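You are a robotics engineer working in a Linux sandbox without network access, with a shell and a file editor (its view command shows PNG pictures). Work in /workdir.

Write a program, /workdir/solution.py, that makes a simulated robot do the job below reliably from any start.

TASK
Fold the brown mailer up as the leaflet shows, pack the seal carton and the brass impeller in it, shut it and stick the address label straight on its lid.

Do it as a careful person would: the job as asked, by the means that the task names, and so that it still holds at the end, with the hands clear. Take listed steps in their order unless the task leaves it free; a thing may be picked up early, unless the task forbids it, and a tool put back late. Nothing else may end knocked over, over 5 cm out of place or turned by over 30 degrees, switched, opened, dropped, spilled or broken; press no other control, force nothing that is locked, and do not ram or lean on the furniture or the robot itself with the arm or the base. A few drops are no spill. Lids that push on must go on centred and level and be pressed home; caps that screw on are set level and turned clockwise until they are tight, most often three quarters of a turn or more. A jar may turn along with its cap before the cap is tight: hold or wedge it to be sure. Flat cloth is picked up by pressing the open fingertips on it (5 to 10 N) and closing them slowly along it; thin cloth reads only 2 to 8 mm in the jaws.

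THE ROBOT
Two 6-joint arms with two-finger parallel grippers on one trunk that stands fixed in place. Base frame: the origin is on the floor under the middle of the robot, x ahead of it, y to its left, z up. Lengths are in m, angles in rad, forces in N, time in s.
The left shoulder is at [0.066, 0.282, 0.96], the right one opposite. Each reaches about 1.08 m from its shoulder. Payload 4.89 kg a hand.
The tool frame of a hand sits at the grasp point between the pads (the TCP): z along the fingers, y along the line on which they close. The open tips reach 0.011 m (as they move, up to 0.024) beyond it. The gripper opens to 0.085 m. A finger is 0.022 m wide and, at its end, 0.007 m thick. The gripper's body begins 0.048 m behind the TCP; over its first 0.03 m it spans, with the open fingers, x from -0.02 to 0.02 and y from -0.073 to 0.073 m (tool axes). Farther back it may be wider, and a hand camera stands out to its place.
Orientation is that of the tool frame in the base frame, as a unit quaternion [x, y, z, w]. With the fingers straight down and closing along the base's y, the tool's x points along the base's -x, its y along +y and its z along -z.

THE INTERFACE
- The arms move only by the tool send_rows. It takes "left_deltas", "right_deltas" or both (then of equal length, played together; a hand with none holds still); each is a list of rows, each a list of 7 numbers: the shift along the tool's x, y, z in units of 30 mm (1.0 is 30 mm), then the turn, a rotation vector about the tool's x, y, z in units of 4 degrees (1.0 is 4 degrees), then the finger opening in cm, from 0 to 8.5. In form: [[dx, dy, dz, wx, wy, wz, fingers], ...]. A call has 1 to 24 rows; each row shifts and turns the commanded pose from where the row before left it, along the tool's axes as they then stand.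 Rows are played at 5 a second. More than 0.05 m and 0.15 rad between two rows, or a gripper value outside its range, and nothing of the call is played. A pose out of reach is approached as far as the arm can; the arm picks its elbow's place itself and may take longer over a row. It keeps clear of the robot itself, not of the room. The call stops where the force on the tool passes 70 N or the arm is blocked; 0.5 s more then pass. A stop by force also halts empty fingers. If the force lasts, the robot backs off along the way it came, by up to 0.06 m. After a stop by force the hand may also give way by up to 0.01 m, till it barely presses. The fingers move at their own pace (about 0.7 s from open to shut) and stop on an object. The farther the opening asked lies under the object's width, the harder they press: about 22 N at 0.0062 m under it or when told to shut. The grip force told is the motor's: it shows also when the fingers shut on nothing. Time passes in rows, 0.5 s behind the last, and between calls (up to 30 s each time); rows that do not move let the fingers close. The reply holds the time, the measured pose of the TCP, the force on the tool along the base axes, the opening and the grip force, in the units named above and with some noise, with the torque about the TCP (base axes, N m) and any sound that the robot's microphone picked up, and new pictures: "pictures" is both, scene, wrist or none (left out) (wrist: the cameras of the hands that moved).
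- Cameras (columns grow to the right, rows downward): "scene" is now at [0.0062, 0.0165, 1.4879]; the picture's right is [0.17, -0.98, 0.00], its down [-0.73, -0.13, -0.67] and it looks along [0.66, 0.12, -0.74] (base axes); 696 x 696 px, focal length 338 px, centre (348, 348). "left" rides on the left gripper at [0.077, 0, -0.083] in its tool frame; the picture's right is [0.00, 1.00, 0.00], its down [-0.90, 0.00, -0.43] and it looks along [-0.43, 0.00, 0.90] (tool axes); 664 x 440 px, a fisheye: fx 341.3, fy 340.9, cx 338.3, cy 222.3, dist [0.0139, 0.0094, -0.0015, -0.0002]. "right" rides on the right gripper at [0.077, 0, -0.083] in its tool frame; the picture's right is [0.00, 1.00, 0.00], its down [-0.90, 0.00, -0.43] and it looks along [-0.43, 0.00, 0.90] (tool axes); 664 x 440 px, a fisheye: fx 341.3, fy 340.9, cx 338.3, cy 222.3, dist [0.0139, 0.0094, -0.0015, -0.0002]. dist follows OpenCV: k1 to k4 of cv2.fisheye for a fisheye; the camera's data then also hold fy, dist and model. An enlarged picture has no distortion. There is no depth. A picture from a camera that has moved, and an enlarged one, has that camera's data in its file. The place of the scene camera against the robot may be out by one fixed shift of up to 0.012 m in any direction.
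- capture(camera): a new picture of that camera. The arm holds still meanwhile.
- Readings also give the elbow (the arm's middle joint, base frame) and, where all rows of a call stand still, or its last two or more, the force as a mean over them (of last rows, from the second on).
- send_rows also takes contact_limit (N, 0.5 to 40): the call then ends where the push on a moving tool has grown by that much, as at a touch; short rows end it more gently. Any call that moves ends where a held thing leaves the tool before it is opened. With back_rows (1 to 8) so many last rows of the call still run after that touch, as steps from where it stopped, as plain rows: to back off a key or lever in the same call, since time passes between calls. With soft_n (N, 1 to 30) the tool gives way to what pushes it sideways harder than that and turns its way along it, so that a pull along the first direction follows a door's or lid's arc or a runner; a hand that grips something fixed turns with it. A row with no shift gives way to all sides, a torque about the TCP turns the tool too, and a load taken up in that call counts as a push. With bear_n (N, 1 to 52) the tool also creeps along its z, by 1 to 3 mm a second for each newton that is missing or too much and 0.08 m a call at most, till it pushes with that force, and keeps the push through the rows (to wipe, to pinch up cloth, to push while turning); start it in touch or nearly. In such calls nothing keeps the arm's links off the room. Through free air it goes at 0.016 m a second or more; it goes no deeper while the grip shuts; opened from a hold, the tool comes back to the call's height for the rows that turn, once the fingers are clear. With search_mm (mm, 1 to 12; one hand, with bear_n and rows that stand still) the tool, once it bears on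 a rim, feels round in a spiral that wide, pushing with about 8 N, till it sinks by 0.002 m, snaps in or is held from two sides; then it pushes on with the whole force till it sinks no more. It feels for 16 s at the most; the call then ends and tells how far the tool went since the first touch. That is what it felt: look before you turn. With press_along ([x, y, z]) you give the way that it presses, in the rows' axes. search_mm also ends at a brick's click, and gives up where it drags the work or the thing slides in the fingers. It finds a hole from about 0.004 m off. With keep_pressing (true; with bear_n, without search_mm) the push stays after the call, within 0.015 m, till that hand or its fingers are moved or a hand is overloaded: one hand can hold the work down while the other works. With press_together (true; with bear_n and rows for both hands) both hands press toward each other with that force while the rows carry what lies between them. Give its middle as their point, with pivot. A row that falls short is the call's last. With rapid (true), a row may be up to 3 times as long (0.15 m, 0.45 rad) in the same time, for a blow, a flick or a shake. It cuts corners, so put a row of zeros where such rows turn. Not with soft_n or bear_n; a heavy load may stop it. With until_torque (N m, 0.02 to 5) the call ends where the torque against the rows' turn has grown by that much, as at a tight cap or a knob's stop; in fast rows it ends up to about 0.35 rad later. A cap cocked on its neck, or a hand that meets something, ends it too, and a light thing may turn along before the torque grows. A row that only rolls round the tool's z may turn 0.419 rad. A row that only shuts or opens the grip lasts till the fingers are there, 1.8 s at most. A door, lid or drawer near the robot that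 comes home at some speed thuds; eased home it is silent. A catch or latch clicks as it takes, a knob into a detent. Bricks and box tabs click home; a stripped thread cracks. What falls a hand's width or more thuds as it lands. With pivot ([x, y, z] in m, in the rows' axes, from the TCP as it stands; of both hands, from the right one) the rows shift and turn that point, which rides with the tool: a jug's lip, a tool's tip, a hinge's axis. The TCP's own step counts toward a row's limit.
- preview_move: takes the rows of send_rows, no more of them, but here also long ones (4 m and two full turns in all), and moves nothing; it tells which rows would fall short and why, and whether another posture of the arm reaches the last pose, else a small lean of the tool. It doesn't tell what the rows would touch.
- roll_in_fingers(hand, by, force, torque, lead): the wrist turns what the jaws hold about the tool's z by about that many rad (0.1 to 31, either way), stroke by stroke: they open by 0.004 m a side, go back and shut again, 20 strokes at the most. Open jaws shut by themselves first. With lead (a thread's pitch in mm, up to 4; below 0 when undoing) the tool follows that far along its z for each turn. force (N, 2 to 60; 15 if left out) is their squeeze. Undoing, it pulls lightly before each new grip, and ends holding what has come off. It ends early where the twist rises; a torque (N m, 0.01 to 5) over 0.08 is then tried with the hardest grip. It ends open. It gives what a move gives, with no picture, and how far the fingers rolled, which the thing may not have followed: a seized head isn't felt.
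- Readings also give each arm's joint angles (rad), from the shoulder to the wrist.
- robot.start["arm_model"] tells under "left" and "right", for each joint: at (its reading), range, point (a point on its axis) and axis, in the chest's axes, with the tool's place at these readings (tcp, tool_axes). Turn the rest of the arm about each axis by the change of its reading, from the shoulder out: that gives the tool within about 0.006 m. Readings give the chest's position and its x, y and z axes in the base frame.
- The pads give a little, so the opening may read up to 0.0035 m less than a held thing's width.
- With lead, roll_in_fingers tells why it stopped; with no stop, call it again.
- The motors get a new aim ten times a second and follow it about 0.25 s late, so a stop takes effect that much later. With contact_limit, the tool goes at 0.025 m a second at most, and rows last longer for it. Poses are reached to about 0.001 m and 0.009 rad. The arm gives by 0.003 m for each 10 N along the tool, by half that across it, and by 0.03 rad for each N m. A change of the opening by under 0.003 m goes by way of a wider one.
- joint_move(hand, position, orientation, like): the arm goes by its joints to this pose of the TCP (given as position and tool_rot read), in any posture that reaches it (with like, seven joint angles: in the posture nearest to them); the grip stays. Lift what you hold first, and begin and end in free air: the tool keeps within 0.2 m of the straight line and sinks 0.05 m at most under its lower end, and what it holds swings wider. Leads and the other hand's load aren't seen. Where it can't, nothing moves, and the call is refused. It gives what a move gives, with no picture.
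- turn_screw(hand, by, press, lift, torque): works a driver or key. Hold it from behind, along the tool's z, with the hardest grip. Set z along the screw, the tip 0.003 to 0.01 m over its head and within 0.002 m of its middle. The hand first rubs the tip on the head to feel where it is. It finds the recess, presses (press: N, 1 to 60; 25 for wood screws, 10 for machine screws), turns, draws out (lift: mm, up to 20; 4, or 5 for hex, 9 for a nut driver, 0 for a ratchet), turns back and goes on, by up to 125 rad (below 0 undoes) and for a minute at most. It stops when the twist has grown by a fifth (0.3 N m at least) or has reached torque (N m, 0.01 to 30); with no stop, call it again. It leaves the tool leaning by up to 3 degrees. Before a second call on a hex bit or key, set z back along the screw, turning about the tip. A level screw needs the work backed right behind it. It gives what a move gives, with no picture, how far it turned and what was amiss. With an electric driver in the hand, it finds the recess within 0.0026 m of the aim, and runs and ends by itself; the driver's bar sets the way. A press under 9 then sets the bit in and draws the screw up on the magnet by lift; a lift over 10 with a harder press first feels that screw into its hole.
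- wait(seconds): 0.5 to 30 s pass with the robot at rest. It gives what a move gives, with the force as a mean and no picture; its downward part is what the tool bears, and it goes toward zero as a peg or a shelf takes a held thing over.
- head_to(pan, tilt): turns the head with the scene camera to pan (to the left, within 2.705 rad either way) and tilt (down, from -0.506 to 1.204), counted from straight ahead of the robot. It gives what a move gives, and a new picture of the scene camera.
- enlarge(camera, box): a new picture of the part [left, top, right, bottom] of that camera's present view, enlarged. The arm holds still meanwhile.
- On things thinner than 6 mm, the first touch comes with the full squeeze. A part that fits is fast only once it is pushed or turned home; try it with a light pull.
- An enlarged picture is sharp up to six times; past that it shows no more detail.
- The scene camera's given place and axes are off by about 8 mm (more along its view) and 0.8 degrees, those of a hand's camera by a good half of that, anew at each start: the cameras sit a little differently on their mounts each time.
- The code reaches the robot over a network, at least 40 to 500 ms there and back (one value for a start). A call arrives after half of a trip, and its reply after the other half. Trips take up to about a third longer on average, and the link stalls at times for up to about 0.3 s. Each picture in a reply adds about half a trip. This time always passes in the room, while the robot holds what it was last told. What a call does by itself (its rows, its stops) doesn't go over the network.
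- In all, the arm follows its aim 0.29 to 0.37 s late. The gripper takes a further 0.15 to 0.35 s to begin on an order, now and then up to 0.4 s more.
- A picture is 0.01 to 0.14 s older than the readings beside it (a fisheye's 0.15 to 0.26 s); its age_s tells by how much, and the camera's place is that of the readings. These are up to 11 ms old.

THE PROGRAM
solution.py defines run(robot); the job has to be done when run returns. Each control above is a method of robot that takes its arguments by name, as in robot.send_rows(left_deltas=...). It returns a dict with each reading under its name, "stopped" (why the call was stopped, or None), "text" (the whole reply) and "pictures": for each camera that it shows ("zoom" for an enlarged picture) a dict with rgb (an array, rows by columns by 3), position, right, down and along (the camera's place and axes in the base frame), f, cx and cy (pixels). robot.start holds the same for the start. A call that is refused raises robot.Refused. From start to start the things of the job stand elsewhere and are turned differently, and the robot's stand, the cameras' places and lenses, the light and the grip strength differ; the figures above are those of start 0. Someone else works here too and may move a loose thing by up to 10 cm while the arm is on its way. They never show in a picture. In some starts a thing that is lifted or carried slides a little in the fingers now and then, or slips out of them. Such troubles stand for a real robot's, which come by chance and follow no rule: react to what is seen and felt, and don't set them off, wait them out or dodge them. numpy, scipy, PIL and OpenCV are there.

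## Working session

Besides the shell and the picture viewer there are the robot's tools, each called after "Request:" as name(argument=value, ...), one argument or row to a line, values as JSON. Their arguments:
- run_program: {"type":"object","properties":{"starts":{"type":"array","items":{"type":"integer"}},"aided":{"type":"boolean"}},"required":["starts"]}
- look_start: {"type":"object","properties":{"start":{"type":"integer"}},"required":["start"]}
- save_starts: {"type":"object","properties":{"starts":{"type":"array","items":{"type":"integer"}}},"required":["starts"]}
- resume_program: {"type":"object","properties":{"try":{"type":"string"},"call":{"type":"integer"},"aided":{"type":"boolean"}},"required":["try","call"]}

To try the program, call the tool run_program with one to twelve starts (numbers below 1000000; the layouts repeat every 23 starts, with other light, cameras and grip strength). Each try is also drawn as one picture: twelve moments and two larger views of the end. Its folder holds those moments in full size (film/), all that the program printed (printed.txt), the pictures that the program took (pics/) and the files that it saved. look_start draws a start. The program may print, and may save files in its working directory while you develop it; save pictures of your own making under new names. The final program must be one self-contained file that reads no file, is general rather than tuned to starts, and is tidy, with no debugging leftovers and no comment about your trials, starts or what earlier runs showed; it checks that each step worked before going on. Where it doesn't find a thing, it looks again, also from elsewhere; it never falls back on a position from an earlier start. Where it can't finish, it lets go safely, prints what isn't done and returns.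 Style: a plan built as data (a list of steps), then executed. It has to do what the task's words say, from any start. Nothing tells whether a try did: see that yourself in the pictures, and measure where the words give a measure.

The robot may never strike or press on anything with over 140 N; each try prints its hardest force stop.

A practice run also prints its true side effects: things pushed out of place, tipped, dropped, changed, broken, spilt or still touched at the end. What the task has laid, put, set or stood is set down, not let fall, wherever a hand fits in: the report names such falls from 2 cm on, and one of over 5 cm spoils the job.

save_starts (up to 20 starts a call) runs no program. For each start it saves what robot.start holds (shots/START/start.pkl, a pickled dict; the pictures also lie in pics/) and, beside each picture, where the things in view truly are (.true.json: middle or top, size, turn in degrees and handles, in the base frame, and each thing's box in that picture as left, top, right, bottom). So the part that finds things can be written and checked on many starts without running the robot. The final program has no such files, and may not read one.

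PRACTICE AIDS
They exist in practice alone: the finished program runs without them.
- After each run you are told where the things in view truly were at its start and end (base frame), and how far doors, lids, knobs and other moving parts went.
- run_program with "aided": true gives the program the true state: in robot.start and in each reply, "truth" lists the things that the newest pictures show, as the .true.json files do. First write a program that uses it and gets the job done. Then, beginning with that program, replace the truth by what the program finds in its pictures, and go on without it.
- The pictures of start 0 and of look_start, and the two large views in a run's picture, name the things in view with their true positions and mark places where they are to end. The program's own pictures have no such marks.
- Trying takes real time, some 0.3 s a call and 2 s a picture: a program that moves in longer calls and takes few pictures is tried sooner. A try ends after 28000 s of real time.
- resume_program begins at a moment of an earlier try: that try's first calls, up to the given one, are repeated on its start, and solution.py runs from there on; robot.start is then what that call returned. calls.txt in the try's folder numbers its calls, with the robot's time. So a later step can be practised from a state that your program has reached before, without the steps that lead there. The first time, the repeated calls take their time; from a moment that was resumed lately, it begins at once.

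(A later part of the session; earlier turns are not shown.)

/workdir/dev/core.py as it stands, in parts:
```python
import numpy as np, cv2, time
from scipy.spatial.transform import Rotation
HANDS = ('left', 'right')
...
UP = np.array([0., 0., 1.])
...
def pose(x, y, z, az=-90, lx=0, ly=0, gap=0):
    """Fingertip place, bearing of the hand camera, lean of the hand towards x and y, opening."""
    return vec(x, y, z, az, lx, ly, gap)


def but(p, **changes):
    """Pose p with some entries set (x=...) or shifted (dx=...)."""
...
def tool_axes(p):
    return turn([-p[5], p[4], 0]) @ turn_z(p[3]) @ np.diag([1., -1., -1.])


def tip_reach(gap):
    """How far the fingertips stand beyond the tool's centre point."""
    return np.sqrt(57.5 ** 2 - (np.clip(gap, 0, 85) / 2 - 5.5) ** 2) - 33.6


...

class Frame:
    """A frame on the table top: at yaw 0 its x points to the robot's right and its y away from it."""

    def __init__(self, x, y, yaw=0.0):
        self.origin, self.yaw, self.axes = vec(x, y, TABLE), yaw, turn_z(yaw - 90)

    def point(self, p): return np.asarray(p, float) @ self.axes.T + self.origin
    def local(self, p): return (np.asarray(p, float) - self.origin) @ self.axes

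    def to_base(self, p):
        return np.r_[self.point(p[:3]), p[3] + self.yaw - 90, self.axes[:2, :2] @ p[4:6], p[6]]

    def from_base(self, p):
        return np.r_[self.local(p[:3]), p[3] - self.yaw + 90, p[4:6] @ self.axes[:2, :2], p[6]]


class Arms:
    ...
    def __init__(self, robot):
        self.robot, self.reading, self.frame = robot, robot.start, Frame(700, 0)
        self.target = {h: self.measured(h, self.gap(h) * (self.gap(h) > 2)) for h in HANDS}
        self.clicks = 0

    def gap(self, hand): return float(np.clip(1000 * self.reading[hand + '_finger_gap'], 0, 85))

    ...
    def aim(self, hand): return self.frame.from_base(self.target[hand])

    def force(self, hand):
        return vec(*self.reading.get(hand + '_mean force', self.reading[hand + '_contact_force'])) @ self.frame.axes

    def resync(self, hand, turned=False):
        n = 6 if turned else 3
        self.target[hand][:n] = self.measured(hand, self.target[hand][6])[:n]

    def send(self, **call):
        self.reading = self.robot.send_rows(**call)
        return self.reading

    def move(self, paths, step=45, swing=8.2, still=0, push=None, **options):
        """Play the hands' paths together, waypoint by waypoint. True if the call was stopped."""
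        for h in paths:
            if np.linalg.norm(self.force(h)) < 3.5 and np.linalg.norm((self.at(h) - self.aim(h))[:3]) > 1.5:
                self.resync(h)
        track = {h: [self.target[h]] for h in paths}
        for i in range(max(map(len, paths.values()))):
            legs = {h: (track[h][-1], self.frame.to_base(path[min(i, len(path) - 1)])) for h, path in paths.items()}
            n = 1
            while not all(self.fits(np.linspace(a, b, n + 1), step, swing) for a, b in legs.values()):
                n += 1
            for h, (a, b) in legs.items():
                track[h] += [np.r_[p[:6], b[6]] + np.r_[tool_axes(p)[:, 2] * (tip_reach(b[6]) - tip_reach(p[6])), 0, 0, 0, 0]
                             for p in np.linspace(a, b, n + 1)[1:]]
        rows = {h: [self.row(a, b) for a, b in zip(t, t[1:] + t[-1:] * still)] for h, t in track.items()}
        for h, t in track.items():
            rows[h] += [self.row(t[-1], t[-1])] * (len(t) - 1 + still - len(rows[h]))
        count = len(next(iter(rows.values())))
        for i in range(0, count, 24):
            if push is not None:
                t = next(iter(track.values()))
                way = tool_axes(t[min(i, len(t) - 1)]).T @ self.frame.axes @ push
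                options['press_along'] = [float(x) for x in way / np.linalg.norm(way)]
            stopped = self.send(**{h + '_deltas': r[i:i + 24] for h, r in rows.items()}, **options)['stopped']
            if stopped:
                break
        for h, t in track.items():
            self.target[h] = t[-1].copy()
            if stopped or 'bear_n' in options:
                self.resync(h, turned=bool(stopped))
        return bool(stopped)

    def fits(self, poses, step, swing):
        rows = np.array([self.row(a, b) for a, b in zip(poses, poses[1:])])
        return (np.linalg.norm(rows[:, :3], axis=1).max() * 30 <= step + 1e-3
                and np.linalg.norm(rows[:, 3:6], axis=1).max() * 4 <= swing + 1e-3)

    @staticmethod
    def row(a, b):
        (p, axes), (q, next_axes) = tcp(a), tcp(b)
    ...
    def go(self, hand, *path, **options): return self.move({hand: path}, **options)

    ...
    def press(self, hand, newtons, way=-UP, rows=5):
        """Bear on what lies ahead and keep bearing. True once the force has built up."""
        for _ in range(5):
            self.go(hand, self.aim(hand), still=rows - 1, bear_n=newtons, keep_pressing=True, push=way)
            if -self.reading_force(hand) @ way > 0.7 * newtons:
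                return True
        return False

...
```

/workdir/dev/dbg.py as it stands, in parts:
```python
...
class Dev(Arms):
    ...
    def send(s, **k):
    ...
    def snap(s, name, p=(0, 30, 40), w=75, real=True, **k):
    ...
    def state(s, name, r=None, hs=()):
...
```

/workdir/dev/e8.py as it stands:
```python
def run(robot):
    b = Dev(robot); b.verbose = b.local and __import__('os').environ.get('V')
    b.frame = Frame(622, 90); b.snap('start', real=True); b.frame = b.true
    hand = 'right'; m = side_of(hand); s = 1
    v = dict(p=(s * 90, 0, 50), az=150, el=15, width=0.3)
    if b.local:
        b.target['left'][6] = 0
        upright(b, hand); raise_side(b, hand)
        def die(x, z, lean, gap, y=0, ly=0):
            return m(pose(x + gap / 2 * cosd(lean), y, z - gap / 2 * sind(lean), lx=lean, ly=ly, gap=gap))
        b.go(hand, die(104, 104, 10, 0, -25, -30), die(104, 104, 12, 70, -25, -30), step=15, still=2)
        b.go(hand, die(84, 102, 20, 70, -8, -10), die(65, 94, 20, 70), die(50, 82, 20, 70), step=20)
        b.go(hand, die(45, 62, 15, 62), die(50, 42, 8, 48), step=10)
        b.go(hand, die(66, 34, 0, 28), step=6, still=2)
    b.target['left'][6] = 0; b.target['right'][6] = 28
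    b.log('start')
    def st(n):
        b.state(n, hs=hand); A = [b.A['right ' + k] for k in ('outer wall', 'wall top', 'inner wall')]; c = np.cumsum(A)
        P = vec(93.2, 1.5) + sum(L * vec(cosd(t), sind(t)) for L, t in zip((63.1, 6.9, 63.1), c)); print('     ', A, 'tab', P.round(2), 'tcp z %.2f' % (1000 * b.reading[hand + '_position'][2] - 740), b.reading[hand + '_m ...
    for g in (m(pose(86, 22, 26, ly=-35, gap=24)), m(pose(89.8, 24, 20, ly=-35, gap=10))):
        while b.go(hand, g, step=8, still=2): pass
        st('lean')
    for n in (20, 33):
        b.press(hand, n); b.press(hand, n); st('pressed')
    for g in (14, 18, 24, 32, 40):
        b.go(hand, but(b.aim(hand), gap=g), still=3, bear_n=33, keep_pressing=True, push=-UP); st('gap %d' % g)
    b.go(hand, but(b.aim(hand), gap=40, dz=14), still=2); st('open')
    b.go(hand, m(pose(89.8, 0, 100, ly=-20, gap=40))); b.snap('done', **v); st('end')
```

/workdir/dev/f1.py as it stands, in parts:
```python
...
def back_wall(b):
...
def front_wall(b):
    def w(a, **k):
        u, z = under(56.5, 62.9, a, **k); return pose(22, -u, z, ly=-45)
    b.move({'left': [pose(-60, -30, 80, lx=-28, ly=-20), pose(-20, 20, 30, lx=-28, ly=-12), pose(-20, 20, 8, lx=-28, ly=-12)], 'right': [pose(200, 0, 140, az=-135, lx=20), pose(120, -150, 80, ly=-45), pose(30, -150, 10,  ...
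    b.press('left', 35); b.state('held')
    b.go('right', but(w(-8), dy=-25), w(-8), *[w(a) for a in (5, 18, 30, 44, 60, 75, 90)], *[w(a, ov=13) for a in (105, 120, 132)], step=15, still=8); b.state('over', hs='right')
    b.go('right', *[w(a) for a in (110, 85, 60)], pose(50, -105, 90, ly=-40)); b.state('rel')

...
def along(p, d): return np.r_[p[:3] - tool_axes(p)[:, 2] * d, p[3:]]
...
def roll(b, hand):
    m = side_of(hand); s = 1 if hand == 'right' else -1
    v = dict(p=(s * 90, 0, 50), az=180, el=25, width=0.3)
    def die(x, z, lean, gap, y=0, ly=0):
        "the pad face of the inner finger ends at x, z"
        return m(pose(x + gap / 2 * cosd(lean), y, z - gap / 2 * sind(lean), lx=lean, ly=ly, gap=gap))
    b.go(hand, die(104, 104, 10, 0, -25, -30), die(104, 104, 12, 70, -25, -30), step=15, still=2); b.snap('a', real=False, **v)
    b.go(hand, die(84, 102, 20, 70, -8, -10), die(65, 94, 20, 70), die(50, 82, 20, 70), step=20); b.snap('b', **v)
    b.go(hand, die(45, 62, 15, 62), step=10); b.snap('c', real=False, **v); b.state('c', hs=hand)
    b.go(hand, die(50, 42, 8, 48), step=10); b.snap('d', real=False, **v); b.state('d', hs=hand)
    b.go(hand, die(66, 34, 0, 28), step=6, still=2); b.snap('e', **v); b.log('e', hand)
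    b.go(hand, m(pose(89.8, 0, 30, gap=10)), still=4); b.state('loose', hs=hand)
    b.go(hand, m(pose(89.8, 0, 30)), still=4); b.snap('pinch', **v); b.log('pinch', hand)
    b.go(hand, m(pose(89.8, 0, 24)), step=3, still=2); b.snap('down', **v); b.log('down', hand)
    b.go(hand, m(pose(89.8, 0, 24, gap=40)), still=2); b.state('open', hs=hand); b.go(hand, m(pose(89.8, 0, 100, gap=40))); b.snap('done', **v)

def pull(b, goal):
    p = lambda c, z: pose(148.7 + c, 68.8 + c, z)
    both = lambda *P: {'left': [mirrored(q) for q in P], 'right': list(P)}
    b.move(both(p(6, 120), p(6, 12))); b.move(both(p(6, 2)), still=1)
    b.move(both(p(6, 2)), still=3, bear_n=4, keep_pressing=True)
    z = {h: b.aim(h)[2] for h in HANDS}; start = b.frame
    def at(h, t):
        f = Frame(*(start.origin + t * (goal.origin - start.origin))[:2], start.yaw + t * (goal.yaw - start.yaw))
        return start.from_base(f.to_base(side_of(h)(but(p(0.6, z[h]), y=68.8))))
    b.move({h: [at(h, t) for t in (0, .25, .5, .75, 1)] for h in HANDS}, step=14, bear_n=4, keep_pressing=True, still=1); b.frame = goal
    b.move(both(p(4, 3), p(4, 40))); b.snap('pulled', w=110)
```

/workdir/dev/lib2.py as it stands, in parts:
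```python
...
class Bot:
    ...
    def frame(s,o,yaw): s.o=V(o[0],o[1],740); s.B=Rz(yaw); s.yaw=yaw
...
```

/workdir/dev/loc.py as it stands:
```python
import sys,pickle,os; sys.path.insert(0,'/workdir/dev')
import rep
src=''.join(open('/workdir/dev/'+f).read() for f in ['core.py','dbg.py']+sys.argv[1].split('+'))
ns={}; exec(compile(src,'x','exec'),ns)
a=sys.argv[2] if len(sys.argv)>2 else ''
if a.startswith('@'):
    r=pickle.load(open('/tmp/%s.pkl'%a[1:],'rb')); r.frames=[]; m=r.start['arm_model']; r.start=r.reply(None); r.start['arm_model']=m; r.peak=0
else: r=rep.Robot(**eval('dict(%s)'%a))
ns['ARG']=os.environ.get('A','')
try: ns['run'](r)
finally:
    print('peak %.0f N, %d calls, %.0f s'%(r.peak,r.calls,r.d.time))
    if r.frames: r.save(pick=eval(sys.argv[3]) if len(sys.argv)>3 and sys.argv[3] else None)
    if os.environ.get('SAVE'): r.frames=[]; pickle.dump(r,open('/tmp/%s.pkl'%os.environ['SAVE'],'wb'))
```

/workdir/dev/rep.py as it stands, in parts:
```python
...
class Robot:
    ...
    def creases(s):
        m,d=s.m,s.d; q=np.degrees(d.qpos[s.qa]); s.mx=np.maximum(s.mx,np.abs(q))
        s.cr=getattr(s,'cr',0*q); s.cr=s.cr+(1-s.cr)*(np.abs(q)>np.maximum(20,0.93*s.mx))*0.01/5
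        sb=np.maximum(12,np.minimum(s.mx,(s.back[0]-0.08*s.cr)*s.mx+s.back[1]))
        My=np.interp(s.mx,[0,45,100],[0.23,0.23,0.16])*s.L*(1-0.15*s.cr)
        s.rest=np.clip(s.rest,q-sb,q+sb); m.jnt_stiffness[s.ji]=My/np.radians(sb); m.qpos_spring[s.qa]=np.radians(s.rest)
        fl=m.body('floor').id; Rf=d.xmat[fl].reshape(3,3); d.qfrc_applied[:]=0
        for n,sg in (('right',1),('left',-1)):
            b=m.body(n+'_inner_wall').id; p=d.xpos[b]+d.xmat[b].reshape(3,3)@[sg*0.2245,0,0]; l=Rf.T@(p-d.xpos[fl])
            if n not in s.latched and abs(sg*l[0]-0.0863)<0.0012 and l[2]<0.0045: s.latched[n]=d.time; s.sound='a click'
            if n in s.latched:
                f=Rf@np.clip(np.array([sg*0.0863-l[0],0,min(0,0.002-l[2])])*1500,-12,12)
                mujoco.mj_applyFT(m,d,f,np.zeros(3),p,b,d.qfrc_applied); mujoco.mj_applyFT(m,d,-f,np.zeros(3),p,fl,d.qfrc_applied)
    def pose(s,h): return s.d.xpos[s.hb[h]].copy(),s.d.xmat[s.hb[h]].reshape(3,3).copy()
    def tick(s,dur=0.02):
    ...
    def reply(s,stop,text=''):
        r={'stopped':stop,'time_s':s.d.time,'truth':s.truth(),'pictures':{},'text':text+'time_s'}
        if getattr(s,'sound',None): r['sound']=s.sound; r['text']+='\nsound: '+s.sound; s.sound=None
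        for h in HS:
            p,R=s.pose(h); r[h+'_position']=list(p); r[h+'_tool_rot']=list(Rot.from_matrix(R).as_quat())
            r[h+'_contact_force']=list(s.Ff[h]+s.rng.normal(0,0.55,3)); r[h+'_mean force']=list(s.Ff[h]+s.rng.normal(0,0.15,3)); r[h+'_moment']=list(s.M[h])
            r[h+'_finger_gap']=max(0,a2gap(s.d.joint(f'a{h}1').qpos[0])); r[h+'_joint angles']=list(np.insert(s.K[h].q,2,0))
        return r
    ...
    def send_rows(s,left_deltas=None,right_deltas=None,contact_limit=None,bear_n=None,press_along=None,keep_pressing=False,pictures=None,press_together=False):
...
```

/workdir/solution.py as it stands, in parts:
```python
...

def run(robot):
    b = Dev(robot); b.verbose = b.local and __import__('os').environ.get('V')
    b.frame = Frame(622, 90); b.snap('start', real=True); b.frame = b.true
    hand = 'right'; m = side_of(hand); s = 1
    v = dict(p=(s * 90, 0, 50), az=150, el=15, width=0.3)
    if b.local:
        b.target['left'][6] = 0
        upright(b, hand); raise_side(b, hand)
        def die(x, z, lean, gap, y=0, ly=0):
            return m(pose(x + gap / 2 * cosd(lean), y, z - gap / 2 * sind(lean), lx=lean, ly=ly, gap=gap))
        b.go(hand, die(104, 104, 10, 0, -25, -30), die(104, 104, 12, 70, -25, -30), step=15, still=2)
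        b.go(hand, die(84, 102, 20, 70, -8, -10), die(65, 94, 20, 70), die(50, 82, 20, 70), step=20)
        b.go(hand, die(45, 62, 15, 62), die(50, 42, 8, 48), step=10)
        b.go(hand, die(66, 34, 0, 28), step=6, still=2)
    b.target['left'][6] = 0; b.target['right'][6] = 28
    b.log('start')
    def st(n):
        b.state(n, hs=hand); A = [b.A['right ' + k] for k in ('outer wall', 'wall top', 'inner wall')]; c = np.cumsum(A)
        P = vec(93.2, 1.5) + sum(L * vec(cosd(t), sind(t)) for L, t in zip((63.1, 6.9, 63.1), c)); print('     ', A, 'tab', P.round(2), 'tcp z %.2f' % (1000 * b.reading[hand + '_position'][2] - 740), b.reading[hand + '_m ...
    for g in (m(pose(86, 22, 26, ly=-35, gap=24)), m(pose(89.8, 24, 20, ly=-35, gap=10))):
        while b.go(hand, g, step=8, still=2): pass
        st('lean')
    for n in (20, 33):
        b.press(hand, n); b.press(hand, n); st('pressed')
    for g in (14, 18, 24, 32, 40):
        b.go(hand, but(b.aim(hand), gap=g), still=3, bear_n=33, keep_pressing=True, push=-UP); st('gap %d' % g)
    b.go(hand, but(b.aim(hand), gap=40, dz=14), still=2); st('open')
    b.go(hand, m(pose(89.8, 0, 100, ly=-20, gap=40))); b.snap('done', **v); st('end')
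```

```bash
cd /workdir; python3 - <<'E'
s=open('/workdir/dev/e8.py').read()
a=s.index("    for g in (m(pose(86, 22")
s=s[:a]+'''    for g in (m(pose(86, 22, 26, ly=-35, gap=24)), m(pose(89.8, 24, 20, ly=-35, gap=6.5))):
        while b.go(hand, g, step=8, still=3): pass
        st('lean')
    for n in (20, 33, 45):
        b.press(hand, n); st('pressed')
    b.go(hand, but(b.aim(hand), gap=30, dz=14), still=2); st('open')
    b.go(hand, m(pose(89.8, 0, 100, ly=-20, gap=30))); b.snap('done', **v); st('end')
'''
open('/workdir/dev/e8.py','w').write(s)
E
cat dev/core.py dev/dbg.py dev/f1.py dev/e8.py > solution.py
```

```text
(no output)
```

Request:
resume_program(
  try="019_start0",
  call=62,
  aided=true,
)

```text
start 0: the program ran to its end; ended at 165 s after 11 calls; force stops 0; side effects: ml box front is still touched; ml box right inner is still touched; picture: runs/024_start0/film.png
truly, at the start (base frame, m): brown mailer middle [0.724, 0.101, 0.741], turned -103.0 degrees; seal carton middle [0.834, -0.19, 0.749], turned -50.0 degrees; brown mailer inside top [0.728, 0.1, 0.743], turned -103.0 degrees; brass impeller middle [0.728, -0.191, 0.749], turned 21.0 degrees; address label middle [0.857, 0.378, 0.815], turned -76.0 degrees; brown mailer left front ear middle [0.666, 0.233, 0.741], turned to -0.0 degrees (shut 90.0, open 0.0); brown mailer left inner wall middle [0.769, 0.29, 0.741], turned to 0.0 degrees (shut 90.0, open 0.0); brown mailer left wall top middle [0.761, 0.257, 0.741], turned to 0.0 degrees (shut 90.0, open 0.0); brown mailer left outer wall middle [0.753, 0.223, 0.741], turned to -0.0 degrees (shut 90.0, open 0.0); brown mailer front wall middle [0.639, 0.122, 0.741], turned to 0.0 degrees (shut 90.0,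 open 0.0); label feeder middle [0.891, 0.387, 0.777], turned -76.0 degrees; brown mailer left back ear middle [0.835, 0.193, 0.741], turned to 0.0 degrees (shut 90.0, open 0.0); brown mailer right inner wall middle [0.679, -0.088, 0.741], turned to 0.0 degrees (shut 90.0, open 0.0); brown mailer right wall top middle [0.687, -0.054, 0.741], turned to 0.0 degrees (shut 90.0, open 0.0); brown mailer right front ear middle [0.613, 0.009, 0.741], turned to -0.0 degrees (shut 90.0, open 0.0); brown mailer right outer wall middle [0.695, -0.02, 0.741], turned to -0.0 degrees (shut 90.0, open 0.0)
truly, at the end (base frame, m): brown mailer middle [0.618, 0.096, 0.742], turned -90.0 degrees; seal carton middle [0.834, -0.19, 0.749], turned -50.0 degrees; brown mailer inside top [0.622, 0.096, 0.743], turned -90.0 degrees; brass impeller middle [0.728, -0.191, 0.749], turned 21.0 degrees; address label middle [0.857, 0.378, 0.815], turned -76.0 degrees; brown mailer right inner wall middle [0.618, -0.001, 0.809], turned to 71.4 degrees (shut 90.0, open 0.0); brown mailer left front ear middle [0.585, 0.187, 0.772], turned to 87.2 degrees (shut 90.0, open 0.0); brown mailer front wall middle [0.561, 0.095, 0.773], turned to 89.4 degrees (shut 90.0, open 0.0); brown mailer right wall top middle [0.619, -0.031, 0.799], turned to 37.8 degrees (shut 90.0, open 0.0); brown mailer right front ear middle [0.587, 0.005, 0.772], turned to 88.9 degrees (shut 90.0, open 0.0); brown mailer right outer wall middle [0.619, -0.015, 0.769], turned to 57.1 degrees (shut 90.0, open 0.0); brown mailer right lid wing middle [0.691, -0.009, 0.859], turned to 1.3 degrees (shut 90.0, open 0.0); brown mailer left outer wall middle [0.617, 0.221, 0.742], turned to 0.6 degrees (shut 90.0, open 0.0);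 brown mailer left back ear middle [0.653, 0.192, 0.775], turned to 77.1 degrees (shut 90.0, open 0.0); brown mailer lid middle [0.691, 0.097, 0.859], turned to 0.0 degrees (shut 90.0, open 0.0); brown mailer left wall top middle [0.616, 0.255, 0.742], turned to 0.0 degrees (shut 90.0, open 0.0)
truly, parts that move: brown mailer left front ear turns from 90 (shut) to 0 (open) degrees: -0 at the start, -0 to 87.3 on the way, 87.2 at the end; brown mailer left inner wall turns from 90 (shut) to 0 (open) degrees: 0 at the start, 0 to 0 on the way, 0 at the end; brown mailer left wall top turns from 90 (shut) to 0 (open) degrees: 0 at the start, 0 to 0 on the way, 0 at the end; brown mailer left outer wall turns from 90 (shut) to 0 (open) degrees: -0 at the start, -0 to 0.7 on the way, 0.6 at the end; brown mailer front wall turns from 90 (shut) to 0 (open) degrees: 0 at the start, 0 to 89.9 on the way, 89.4 at the end; brown mailer left back ear turns from 90 (shut) to 0 (open) degrees: 0 at the start, 0 to 77.2 on the way, 77.1 at the end; brown mailer right inner wall turns from 90 (shut) to 0 (open) degrees: 0 at the start, 0 to 121.8 on the way, 71.4 at the end; brown mailer right wall top turns from 90 (shut) to 0 (open) degrees: 0 at the start, 0 to 70.1 on the way, 37.8 at the end
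  c1 t152 #1 start @[-6. -6.  1.] 0/0 BW=79 FW=90 LBE=77 LFE=87 RFE=89 RIW=94 ROW=89 RWT=56
start t=152 L[-45.8 -56.7  21.8] F[-2.3 -0.3  1.2] g2.5 R[82.7 -1.8 33.7] F[ 3.6 -0.4  0.8] g23.0 
  !! stopped in row 5 (right hand): the held thing left the tool; the commanded pose is now the measured one
  c3 t155 lean @[1. 2. 2.] 1/0 BW=79 FW=89 LBE=77 LFE=87 RFE=90 RIW=110 ROW=89 RWT=53 R[85.  20.6 26.9] F[-2.5 -1.5  2.1] g24.8
      [89.4, 53.4, 109.5] tab [69.2  8.7] tcp z 46.30 [0.09, 0.01, 0.02]
  c4 t158 lean @[0. 2. 2.] 1/0 BW=80 FW=89 LBE=77 LFE=87 RFE=90 RIW=122 ROW=90 RWT=57 R[89.4 22.5 22.5] F[-1.  -2.9  4.5] g10.0
      [90.4, 56.6, 121.8] tab [85.7  5.3] tcp z 42.10 [-0.07, 0.06, 0.07]
  c5 t159 pressed @[0. 2. 2.] 1/0 BW=81 FW=89 LBE=77 LFE=87 RFE=90 RIW=121 ROW=90 RWT=58 R[89.4 23.2 16.6] F[ 1.4 -1.7 13. ] g9.9
      [90.4, 58.0, 121.1] tab [86.3  5.1] tcp z 36.10 [-0.15, -0.06, 0.1]
  c6 t161 pressed @[0. 2. 2.] 1/0 BW=81 FW=89 LBE=77 LFE=87 RFE=90 RIW=117 ROW=90 RWT=62 R[89.5 23.  15.1] F[ 4.2 -2.3 29.7] g9.9
      [90.3, 62.4, 117.3] tab [86.7  4.7] tcp z 34.70 [-0.2, 0.44, 0.06]
  c7 t163 pressed @[-1.  2.  2.] 1/0 BW=82 FW=89 LBE=77 LFE=87 RFE=90 RIW=110 ROW=90 RWT=70 R[89.3 22.6 13.7] F[ 3.8 -2.5 41.8] g9.9
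      [90.0, 70.1, 109.9] tab [86.7  3.9] tcp z 33.40 [-0.25, 0.9, 0.03]
  c8 t164 open @[-1.  2.  2.] 1/0 BW=82 FW=89 LBE=77 LFE=87 RFE=90 RIW=110 ROW=90 RWT=69 R[89.3 22.  14.5] F[-0.3 -3.  17.3] g29.9
      [90.0, 69.3, 109.5] tab [85.4  4. ] tcp z 33.60 [0.03, 0.56, 0.06]
  c10 t165 #2 done @[0. 2. 2.] 0/0 FW=89 LBE=77 LFE=87 RFE=89 RIW=71 ROW=57 RWT=38
  c10 t165 end @[0. 2. 2.] 0/0 FW=90 LBE=77 LFE=87 RFE=89 RIW=71 ROW=58 RWT=38 R[90.6  2.3 80.6] F[-0.1  0.  -0.1] g29.9
      [57.5, 37.8, 71.4] tab [65.1 76.1] tcp z 102.30 [-0.02, -0.01, 0.01]
```

```bash
cd /workdir; python3 - <<'E'
s=open('/workdir/dev/e8.py').read()
a=s.index("    for n in (20, 33, 45):")
s=s[:a]+'''    for n in (30, 50, 50):
        b.press(hand, n); st('pressed')
    for g in (10, 14):
        b.go(hand, but(b.aim(hand), gap=g), still=3, bear_n=50, keep_pressing=True, push=-UP); st('gap %d' % g)
    b.go(hand, but(b.aim(hand), gap=30, dz=14), still=2); st('open')
    b.go(hand, m(pose(89.8, 0, 100, ly=-20, gap=30))); b.snap('done', **v); st('end')
'''
open('/workdir/dev/e8.py','w').write(s)
E
cat dev/core.py dev/dbg.py dev/f1.py dev/e8.py > solution.py
```

```text
(no output)
```

Request:
resume_program(
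  try="019_start0",
  call=62,
  aided=true,
)

```text
start 0: the program ran to its end; ended at 169 s after 14 calls; force stops 0; side effects: ml box front is still touched; picture: runs/025_start0/film.png
truly, at the start (base frame, m): brown mailer middle [0.724, 0.101, 0.741], turned -103.0 degrees; seal carton middle [0.834, -0.19, 0.749], turned -50.0 degrees; brown mailer inside top [0.728, 0.1, 0.743], turned -103.0 degrees; brass impeller middle [0.728, -0.191, 0.749], turned 21.0 degrees; address label middle [0.857, 0.378, 0.815], turned -76.0 degrees; brown mailer left front ear middle [0.666, 0.233, 0.741], turned to -0.0 degrees (shut 90.0, open 0.0); brown mailer left inner wall middle [0.769, 0.29, 0.741], turned to 0.0 degrees (shut 90.0, open 0.0); brown mailer left wall top middle [0.761, 0.257, 0.741], turned to 0.0 degrees (shut 90.0, open 0.0); brown mailer left outer wall middle [0.753, 0.223, 0.741], turned to -0.0 degrees (shut 90.0, open 0.0); brown mailer front wall middle [0.639, 0.122, 0.741], turned to 0.0 degrees (shut 90.0, open 0.0); label feeder middle [0.891, 0.387, 0.777], turned -76.0 degrees; brown mailer left back ear middle [0.835, 0.193, 0.741], turned to 0.0 degrees (shut 90.0, open 0.0); brown mailer right inner wall middle [0.679, -0.088, 0.741], turned to 0.0 degrees (shut 90.0, open 0.0); brown mailer right wall top middle [0.687, -0.054, 0.741], turned to 0.0 degrees (shut 90.0, open 0.0); brown mailer right front ear middle [0.613, 0.009, 0.741], turned to -0.0 degrees (shut 90.0, open 0.0); brown mailer right outer wall middle [0.695, -0.02, 0.741], turned to -0.0 degrees (shut 90.0, open 0.0)
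truly, at the end (base frame, m): brown mailer middle [0.618, 0.096, 0.742], turned -89.0 degrees; seal carton middle [0.834, -0.19, 0.749], turned -50.0 degrees; brown mailer inside top [0.622, 0.096, 0.743], turned -89.0 degrees; brass impeller middle [0.728, -0.191, 0.749], turned 21.0 degrees; address label middle [0.857, 0.378, 0.815], turned -76.0 degrees; brown mailer right wall top middle [0.619, 0.005, 0.805], turned to 89.2 degrees (shut 90.0, open 0.0); brown mailer left front ear middle [0.585, 0.186, 0.772], turned to 87.3 degrees (shut 90.0, open 0.0); brown mailer front wall middle [0.561, 0.095, 0.773], turned to 89.4 degrees (shut 90.0, open 0.0); brown mailer right inner wall middle [0.619, 0.009, 0.774], turned to 90.2 degrees (shut 90.0, open 0.0); brown mailer right outer wall middle [0.619, 0.002, 0.773], turned to 89.5 degrees (shut 90.0, open 0.0); brown mailer right lid wing middle [0.687, -0.009, 0.859], turned to 1.3 degrees (shut 90.0, open 0.0); brown mailer left outer wall middle [0.616, 0.221, 0.742], turned to 0.4 degrees (shut 90.0, open 0.0); brown mailer left back ear middle [0.652, 0.191, 0.774], turned to 77.1 degrees (shut 90.0, open 0.0); brown mailer lid middle [0.686, 0.096, 0.859], turned to 0.2 degrees (shut 90.0, open 0.0); brown mailer left wall top middle [0.616, 0.255, 0.742], turned to 0.0 degrees (shut 90.0, open 0.0); brown mailer back wall middle [0.678, 0.096, 0.773], turned to 84.1 degrees (shut 90.0, open 0.0)
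truly, parts that move: brown mailer left front ear turns from 90 (shut) to 0 (open) degrees: -0 at the start, -0 to 87.3 on the way, 87.3 at the end; brown mailer left inner wall turns from 90 (shut) to 0 (open) degrees: 0 at the start, 0 to 0 on the way, 0 at the end; brown mailer left wall top turns from 90 (shut) to 0 (open) degrees: 0 at the start, 0 to 0 on the way, 0 at the end; brown mailer left outer wall turns from 90 (shut) to 0 (open) degrees: -0 at the start, -0 to 0.5 on the way, 0.4 at the end; brown mailer front wall turns from 90 (shut) to 0 (open) degrees: 0 at the start, 0 to 89.9 on the way, 89.4 at the end; brown mailer left back ear turns from 90 (shut) to 0 (open) degrees: 0 at the start, 0 to 77.2 on the way, 77.1 at the end; brown mailer right inner wall turns from 90 (shut) to 0 (open) degrees: 0 at the start, 0 to 121.3 on the way, 90.2 at the end; brown mailer right wall top turns from 90 (shut) to 0 (open) degrees: 0 at the start, 0 to 90.1 on the way, 89.2 at the end
  c1 t152 #1 start @[-6. -6.  2.] 0/0 BW=79 FW=90 LBE=77 LFE=87 RFE=89 RIW=94 ROW=89 RWT=56
start t=152 L[-45.8 -56.7  21.8] F[-2.3 -0.3  1.2] g2.5 R[82.7 -1.8 33.7] F[ 3.6 -0.4  0.8] g23.0 
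  !! stopped in row 5 (right hand): the held thing left the tool; the commanded pose is now the measured one
  !! stopped in row 3 (right hand): the held thing left the tool; the commanded pose is now the measured one
  c4 t156 lean @[2. 1. 2.] 0/0 BW=79 FW=89 LBE=77 LFE=87 RFE=90 RIW=108 ROW=89 RWT=55 R[85.5 20.2 26.4] F[-2.3 -0.7  2.5] g24.3
      [89.3, 54.8, 107.7] tab [68.7  8.7] tcp z 45.80 [0.09, 0.03, 0.04]
  c5 t158 lean @[1. 3. 2.] 1/0 BW=80 FW=89 LBE=77 LFE=87 RFE=90 RIW=121 ROW=90 RWT=57 R[90.2 24.1 22.9] F[-2.2 -4.2  6.8] g10.0
      [90.4, 57.4, 121.3] tab [85.9  5.2] tcp z 42.50 [0.02, 0.05, 0.05]
  c6 t160 pressed @[1. 3. 2.] 1/0 BW=81 FW=89 LBE=77 LFE=87 RFE=90 RIW=121 ROW=90 RWT=58 R[90.4 25.2 15.9] F[-0.4 -3.9 20.5] g9.3
      [90.4, 58.1, 121.1] tab [86.4  5.1] tcp z 35.40 [-0.06, 0.23, 0.09]
  c7 t161 pressed @[1. 3. 2.] 1/0 BW=82 FW=89 LBE=77 LFE=87 RFE=90 RIW=114 ROW=90 RWT=66 R[90.3 24.7 14.2] F[ 2.5 -5.6 45.5] g9.3
      [90.1, 65.8, 114.1] tab [86.8  4.3] tcp z 33.90 [-0.12, 0.97, 0.11]
  c8 t163 pressed @[0. 3. 2.] 1/0 BW=82 FW=89 LBE=77 LFE=87 RFE=90 RIW=104 ROW=90 RWT=76 R[90.1 24.7 12.9] F[ 2.6 -7.3 49.2] g10.0
      [90.1, 75.8, 104.4] tab [86.7  3.2] tcp z 32.60 [-0.18, 1.08, -0.01]
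  !! heard: click, click
  c9 t165 gap 10 @[0. 2. 2.] 1/0 BW=84 FW=89 LBE=77 LFE=87 RFE=90 RIW=92 ROW=90 RWT=88 R[89.5 24.  11. ] F[-0.4 -5.8 48.7] g10.3
      [90.0, 88.2, 92.2] tab [86.7  1.7] tcp z 31.00 [-0.09, 1.56, -0.15]
  c10 t167 gap 14 @[0. 3. 2.] 1/0 BW=84 FW=89 LBE=77 LFE=87 RFE=90 RIW=90 ROW=90 RWT=90 R[89.4 24.3 11.1] F[-1.  -5.9 49.6] g14.3
      [90.0, 90.1, 90.4] tab [86.8  1.5] tcp z 31.00 [-0.1, 1.56, -0.04]
  c11 t168 open @[0. 3. 2.] 2/0 BW=84 FW=89 LBE=77 LFE=87 RFE=90 RIW=90 ROW=90 RWT=90 R[89.8 25.2 12.8] F[-1.4 -3.7 21.8] g30.6
      [89.5, 89.5, 90.1] tab [85.9  1.6] tcp z 31.90 [-0.07, 0.72, -0.06]
  c13 t169 #2 done @[0. 2. 2.] 1/0 FW=89 LBE=77 LFE=87 RFE=90 RIW=90 ROW=90 RWT=89
  c13 t169 end @[0. 2. 2.] 1/0 FW=89 LBE=77 LFE=87 RFE=90 RIW=90 ROW=90 RWT=89 R[90.9  2.  75.7] F[ 0.5 -0.5 -0.6] g30.6
      [89.5, 89.2, 90.2] tab [85.6  1.7] tcp z 97.40 [-0.03, -0.04, -0.03]
```

```bash
cd /workdir; python3 - <<'E'
s=open('/workdir/dev/core.py').read()
a=s.index("    def move(self"); b=s.index("    def fits(self")
s=s[:a]+'''    def move(self, paths, step=45, swing=8.2, still=0, push=None, **options):
        """Play the hands' paths together, waypoint by waypoint. True if a force stopped them."""
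        for h in paths:
            if np.linalg.norm(self.force(h)) < 3.5 and np.linalg.norm((self.at(h) - self.aim(h))[:3]) > 1.5:
                self.resync(h)
        count = max(map(len, paths.values()))
        ahead = [{h: self.frame.to_base(path[min(i, len(path) - 1)]) for h, path in paths.items()} for i in range(count)]
        ahead = self.divided(ahead, step, swing) + ahead[-1:] * still
        stopped = None
        while ahead and not stopped:
            part, ahead = ahead[:24], ahead[24:]
            rows = {h + '_deltas': [self.row(a, b[h]) for a, b in zip([self.target[h]] + [p[h] for p in part], part)] for h in paths}
            if push is not None:
                way = tool_axes(self.target[next(iter(paths))]).T @ self.frame.axes @ push
                options['press_along'] = [float(x) for x in way / np.linalg.norm(way)]
            stopped = self.send(**rows, **options)['stopped']
            for h in paths:
                self.target[h] = part[-1][h].copy()
                if stopped or ('bear_n' in options and not ahead):
                    self.resync(h, turned=bool(stopped))
            if stopped and 'left the tool' in stopped:
                row = re.search(r'row (\\d+)', stopped + self.reading['text'])
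                rest = part[int(row.group(1)) - 1 if row else -1:] + ahead
                ahead, stopped = (self.divided(rest[:1], step, swing) + rest[1:]) * (self.patience > 0), None
                self.patience -= 1
        self.patience = 6
        return bool(stopped)

    def divided(self, waypoints, step, swing):
        """The way through the waypoints in pieces that each fit into one row."""
        way = [{h: self.target[h] for h in waypoints[0]}]
        for end in waypoints:
            start, n = way[-1], 1
            while not all(self.fits(np.linspace(start[h], end[h], n + 1), step, swing) for h in end):
                n += 1
            way += [{h: along(start[h] + (end[h] - start[h]) * i / n, end[h][6]) for h in end} for i in range(1, n + 1)]
        return way[1:]

'''.replace("along(start[h]","opened(start[h]")+s[b:]
s=s.replace("import numpy as np, cv2, time","import re, time\nimport cv2\nimport numpy as np")
s=s.replace("        self.clicks = 0\n","        self.clicks, self.patience = 0, 6\n")
s=s.replace("        self.reading = self.robot.send_rows(**call)\n","        self.reading = self.robot.send_rows(**call)\n        self.clicks += sum(line.count('click') for line in self.reading['text'].splitlines() if 'heard' in line)\n")
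s=s.replace('''class Frame:''','''def opened(p, gap):
    """Pose p with another opening and the hand where it was."""
    return np.r_[p[:3] + tool_axes(p)[:, 2] * (tip_reach(gap) - tip_reach(p[6])), p[3:6], gap]


def drawn_back(p, distance):
    return np.r_[p[:3] - tool_axes(p)[:, 2] * distance, p[3:]]


class Frame:''')
open('/workdir/dev/core.py','w').write(s)
s=open('/workdir/dev/f1.py').read()
a=s.index("    b.go(hand, die(104, 104, 10"); e=s.index("def pull(")
s=s[:a]+'''    b.go(hand, die(104, 104, 10, 0, -25, -30), die(104, 104, 12, 70, -25, -30), step=15, still=2); b.snap('a', real=False, **v)
    b.go(hand, die(84, 102, 20, 70, -8, -10), die(65, 94, 20, 70), die(50, 82, 20, 70), step=20); b.state('b')
    b.go(hand, die(45, 62, 15, 62), die(50, 42, 8, 48), die(62, 34, 0, 36, 10, -15), step=10); b.state('d', hs=hand)
    b.go(hand, m(pose(86, 22, 26, ly=-35, gap=24)), m(pose(89.8, 24, 21, ly=-35, gap=6.5)), step=8, still=3); b.state('pinch', hs=hand)
    b.press(hand, 50); b.state('pressed', hs=hand)
    b.go(hand, but(b.aim(hand), gap=10), still=6, bear_n=50, keep_pressing=True, push=-UP); b.state('gap 10', hs=hand)
    b.go(hand, but(b.aim(hand), gap=30, dz=20), still=1); b.go(hand, m(pose(89.8, 0, 100, ly=-20, gap=30))); b.snap('done', **v)

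'''+s[e:]
s+='''
def run(robot):
    b = Dev(robot); b.frame = Frame(724.1, 101.2, -13.1); b.verbose = b.local and __import__('os').environ.get('V')
    todo = globals().get('ARG') or TODO
    if todo[0] != 'P':
        b.frame = Frame(622, 90); b.snap('start', real=True); b.frame = b.true
        for h in HANDS:
            if b.gap(h) < 5: b.target[h][6] = 0
    for c in todo:
        h = 'right' if c.isupper() else 'left'
        STAGE[c.upper()](b, h)
        if c in 'PBF': b.frame = b.true
        elif c in 'Gg': b.frame = Frame(*b.frame.point([b.frame.local(b.true.origin)[0], 0, 0])[:2], b.frame.yaw)
STAGE = {'P': lambda b, h: pull(b, Frame(622, 90)), 'B': lambda b, h: back_wall(b), 'F': lambda b, h: front_wall(b), 'E': ears, 'S': raise_side, 'U': upright, 'R': roll, 'G': grip}
'''
open('/workdir/dev/f1.py','w').write(s)
s=open('/workdir/dev/rep.py').read()
a=s.index("            if n not in s.latched"); e=s.index("    def pose(s,h)")
s=s[:a]+'''            if n not in s.latched and abs(sg*l[0]-0.0863)<0.0015 and l[2]<0.0045:
                s.latched[n]=d.time; s.sound='click'
                for k in (' outer wall',' wall top',' inner wall'):
                    i=s.names.index(n+k); m.jnt_range[s.ji[i]]=np.radians([89,90.5])
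'''+s[e:]
s=s.replace("'\\nsound: '","'\\nheard: '")
open('/workdir/dev/rep.py','w').write(s)
E
echo "TODO='Gsr'" > dev/t.py; cd dev; A=USRGsr SAVE=s3 V=1 python3 loc.py f1.py+t.py @s1 | cut -c1-330; cd ..; cat dev/core.py dev/dbg.py dev/f1.py dev/t.py > solution.py; tail -3 runs/025_start0/calls.txt
```

```text
  c0 t123 #1 start @[-3. -2.  4.] -1/2 BW=77 FW=88 LBE=82 LFE=91 RBE=83 RFE=91 | 
  c1 t126 back @[ 0. -1.  4.] -0/1 BW=92 FW=89 LBE=82 LFE=91 Lid=5 RBE=83 RFE=91 R[ 55.4  52.5 179.9] F[0.1 0.9 0.4] | knuckleL>FW:2 knuckleR>TF:3 linkL>FW:2 linkR>TF:4 padL>FW padR>TF padR>lid:4
  c2 t130 rel @[ 0. -0.  3.] -0/2 BW=84 FW=88 LBE=82 LFE=91 RBE=83 RFE=91 | knuckleL>FW:2 knuckleR>TF:3 linkL>FW:2 linkR>TF:5 padL>FW padR>TF padR>lid:4
  c3 t133 #2 ready @[ 0. -0.  3.] -0/2 BW=84 FW=88 LBE=82 LFE=91 RBE=83 RFE=91 | knuckleL>FW:2 linkL>FW:2 padL>FW
  c4 t136 #3 85 @[ 0. -0.  4.] -0/2 BW=81 FW=88 LBE=82 LFE=91 RBE=88 RFE=91 RIW=3 ROW=83 RWT=4 | couplerR>RIW:2 couplerR>RWT:4 knuckleL>FW:2 knuckleR>RIW:2 linkL>FW:2 linkR>RIW padL>FW padR>RIW
  c5 t138 #4 a @[ 0. -0.  4.] -0/2 BW=81 FW=88 LBE=82 LFE=91 RBE=89 RFE=91 RIW=3 ROW=89 RWT=4 | knuckleL>FW:2 knuckleR>RIW linkL>FW:2 linkR>RIW:2 padL>FW padR>RIW
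  c6 t140 b @[-1.  1.  3.] 0/2 BW=81 FW=88 LBE=81 LFE=91 RBE=90 RFE=91 RIW=11 ROW=90 RWT=60 | knuckleL>FW:2 linkL>FW:2 padL>FW padR>RIW
  c7 t143 d @[-0.  1.  3.] 0/2 BW=81 FW=88 LBE=81 LFE=91 RBE=90 RFE=90 RIW=64 ROW=90 RWT=82 R[77.5  9.6 33.5] F[-1.9 -1.3  2.3] g36.7 | knuckleL>FW:2 knuckleR>ROW:3 knuckleR>RWT:4 linkL>FW:2 linkR>ROW:5 linkR>RWT:5 padL>FW padR>RBE:3 padR>RFE:3 padR>RIW padR>ROW padR>RWT:2
  !! heard: click
  c8 t145 pinch @[-1.  1.  3.] 1/2 BW=82 FW=88 LBE=81 LFE=91 RBE=90 RFE=90 RIW=91 ROW=90 RWT=90 R[89.5 23.6 21.9] F[-3.3 -2.7  5.6] g9.7 | knuckleL>FW:1 knuckleR>RFE:5 knuckleR>RIW:2 knuckleR>ROW:2 knuckleR>RWT:3 linkL>FW:2 linkR>RFE:5 linkR>RIW:2 linkR>ROW:1 linkR>RWT:2 padL>FW padR>RBE:3 padR>RFE:3 padR>RIW padR>ROW padR>RWT:1
  c10 t148 pressed @[-1.  1.  3.] 0/1 BW=83 FW=90 LBE=81 LFE=91 RBE=90 RFE=90 RIW=90 ROW=90 RWT=91 R[89.8 20.4 11.2] F[-1.7 -2.5 54.7] g9.6 | knuckleL>FW:2 knuckleR>RBE:5 knuckleR>RFE:5 knuckleR>RIW:2 knuckleR>ROW:1 knuckleR>RWT:3 linkL>FW:2 linkR>RFE:5 linkR>RIW:2 linkR>ROW:2 linkR>RWT:3 padL>FW padR>RBE:3 padR>RFE:3 padR>RIW p
  c11 t150 gap 10 @[-1.  1.  3.] 0/1 BW=83 FW=90 LBE=81 LFE=91 RBE=90 RFE=90 RIW=90 ROW=90 RWT=91 R[89.9 20.2 11. ] F[-1.5 -4.3 48.8] g10.5 | knuckleL>FW:2 knuckleR>RBE:5 knuckleR>RFE:5 knuckleR>RIW:2 knuckleR>ROW:1 knuckleR>RWT:5 linkL>FW:2 linkR>RFE:5 linkR>RIW:2 linkR>ROW:2 linkR>RWT:3 padL>FW padR>RBE:3 padR>RFE:3 padR>RIW p
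  c13 t153 #5 done @[-1. -0.  4.] -0/1 BW=83 FW=89 LBE=81 LFE=91 RBE=89 RFE=90 RIW=89 ROW=89 RWT=89 | knuckleL>FW:2 knuckleR>RIW:2 knuckleR>ROW:2 linkL>FW:2 linkR>RIW:2 linkR>ROW:2 linkR>RWT:4 padL>FW padR>RBE:3 padR>RFE:4 padR>RIW padR>ROW:0 palmR>RIW:1 palmR>ROW:1 palmR>RWT
  c16 t159 grip @[ 0. -0.  4.] -0/2 BW=83 FW=89 LBE=81 LFE=90 RBE=89 RFE=90 RIW=89 ROW=89 RWT=89 L[-44.1 -56.5  22.6] F[2.6 0.2 2.2] g2.8 R[ 44.4 -56.6  21.2] F[-2.8 -0.5 -2.3] g2.8 | knuckleL>FW:2 knuckleR>FW:2 linkL>FW:2 linkR>FW:2 padL>FW padR>FW
  c18 t165 #6 held @[-1. -0.  6.] 0/2 BW=83 FW=88 LBE=81 LFE=90 RBE=89 RFE=90 RIW=89 ROW=89 RWT=89 | knuckleL>FW:2 knuckleR>FW:2 linkL>FW:2 linkR>FW:2 padL>FW padR>FW
held t=165 L[-189.3  -68.5  130. ] F[-0.1  0.1 -0.2] R[ 44.9 -56.5  22.1] F[-0.3 -0.1  0.4] g2.8 
  c19 t168 #7 ready @[ 0. -0.  5.] 0/2 BW=83 FW=88 LBE=81 LFE=90 RBE=89 RFE=90 RIW=89 ROW=89 RWT=89 | knuckleR>FW:2 linkR>FW:2 padR>FW
  c20 t171 #8 85 @[1. 0. 6.] -0/3 BW=83 FW=88 LBE=88 LFE=90 LIW=3 LOW=82 LWT=4 RBE=89 RFE=90 RIW=89 ROW=89 RWT=89 | couplerL>LIW:1 couplerL>LWT:4 knuckleL>LIW:3 knuckleR>FW:2 linkL>LIW linkR>FW:2 padL>LIW padR>FW
  c21 t173 #9 a @[0. 0. 6.] -0/2 BW=83 FW=88 LBE=89 LFE=90 LIW=3 LOW=87 LWT=3 RBE=89 RFE=90 RIW=89 ROW=89 RWT=89 | couplerL>LIW:3 knuckleL>LIW knuckleR>FW:2 linkL>LIW:1 linkR>FW:2 padL>LIW padR>FW
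  c22 t175 b @[2. 1. 5.] -1/2 BW=83 FW=88 LBE=90 LFE=90 LIW=11 LOW=90 LWT=62 RBE=89 RFE=90 RIW=89 ROW=89 RWT=89 | knuckleL>LIW:5 knuckleR>FW:2 linkR>FW:2 padL>LIW padR>FW
  c23 t177 d @[1. 1. 3.] -1/2 BW=83 FW=88 LBE=89 LFE=90 LIW=52 LOW=88 LWT=94 RBE=89 RFE=90 RIW=89 ROW=89 RWT=89 L[-77.4   9.2  33.4] F[ 1.8 -1.7  2.5] g36.8 | knuckleL>LOW:3 knuckleL>LWT:4 knuckleR>FW:2 linkL>LOW:5 linkR>FW:2 padL>LBE:4 padL>LFE:3 padL>LIW padL>LOW padL>LWT:2 padR>FW
  !! heard: click
  c24 t180 pinch @[3. 1. 4.] -1/2 BW=84 FW=88 LBE=90 LFE=90 LIW=90 LOW=90 LWT=91 RBE=90 RFE=90 RIW=89 ROW=89 RWT=89 L[-87.4  22.9  21.2] F[ 1.  -2.9  5.7] g9.7 | knuckleL>LFE:4 knuckleL>LIW:2 knuckleL>LOW:1 knuckleL>LWT:3 knuckleR>FW:1 linkL>LFE:4 linkL>LIW:2 linkL>LOW:1 linkL>LWT:2 linkR>FW:2 padL>LBE:3 padL>LFE:3 padL>LIW padL
  c26 t183 pressed @[3. 2. 4.] -1/1 BW=84 FW=90 LBE=90 LFE=90 LIW=90 LOW=90 LWT=91 RBE=90 RFE=90 RIW=89 ROW=89 RWT=89 L[-87.6  19.7  11.1] F[-0.1 -2.5 54.3] g9.6 | knuckleL>LBE:5 knuckleL>LFE:5 knuckleL>LIW:2 knuckleL>LOW:1 knuckleL>LWT:3 knuckleR>FW:2 linkL>LFE:5 linkL>LIW:2 linkL>LOW:2 linkL>LWT:3 linkR>FW:2 linkR>RIW:5 padL>L
  c27 t185 gap 10 @[3. 2. 4.] -1/1 BW=83 FW=90 LBE=90 LFE=90 LIW=90 LOW=90 LWT=91 RBE=90 RFE=90 RIW=89 ROW=89 RWT=89 L[-87.7  19.6  10.9] F[-0.4 -3.5 49.1] g10.5 | knuckleL>LFE:5 knuckleL>LIW:2 knuckleL>LOW:1 knuckleL>LWT:5 knuckleR>FW:2 linkL>LFE:5 linkL>LIW:2 linkL>LOW:2 linkL>LWT:3 linkR>FW:2 linkR>RIW:4 padL>LBE:3 padL>LFE:3
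  c29 t187 #10 done @[2. 0. 4.] -0/1 BW=83 FW=90 LBE=90 LFE=90 LIW=89 LOW=89 LWT=89 RBE=90 RFE=90 RIW=89 ROW=89 RWT=89 | knuckleL>LIW:2 knuckleL>LOW:2 knuckleR>FW:2 linkL>LIW:2 linkL>LOW:2 linkL>LWT:4 linkR>FW:2 linkR>RIW:4 padL>LBE:3 padL>LFE:4 padL>LIW padL>LOW:0 padR>FW palmL>LIW:1 palmL>LOW:1 palmL>LWT
peak 55 N, 72 calls, 188 s
74 168.2 s send_rows
75 169.3 s send_rows
76 169.4 s enlarge
```

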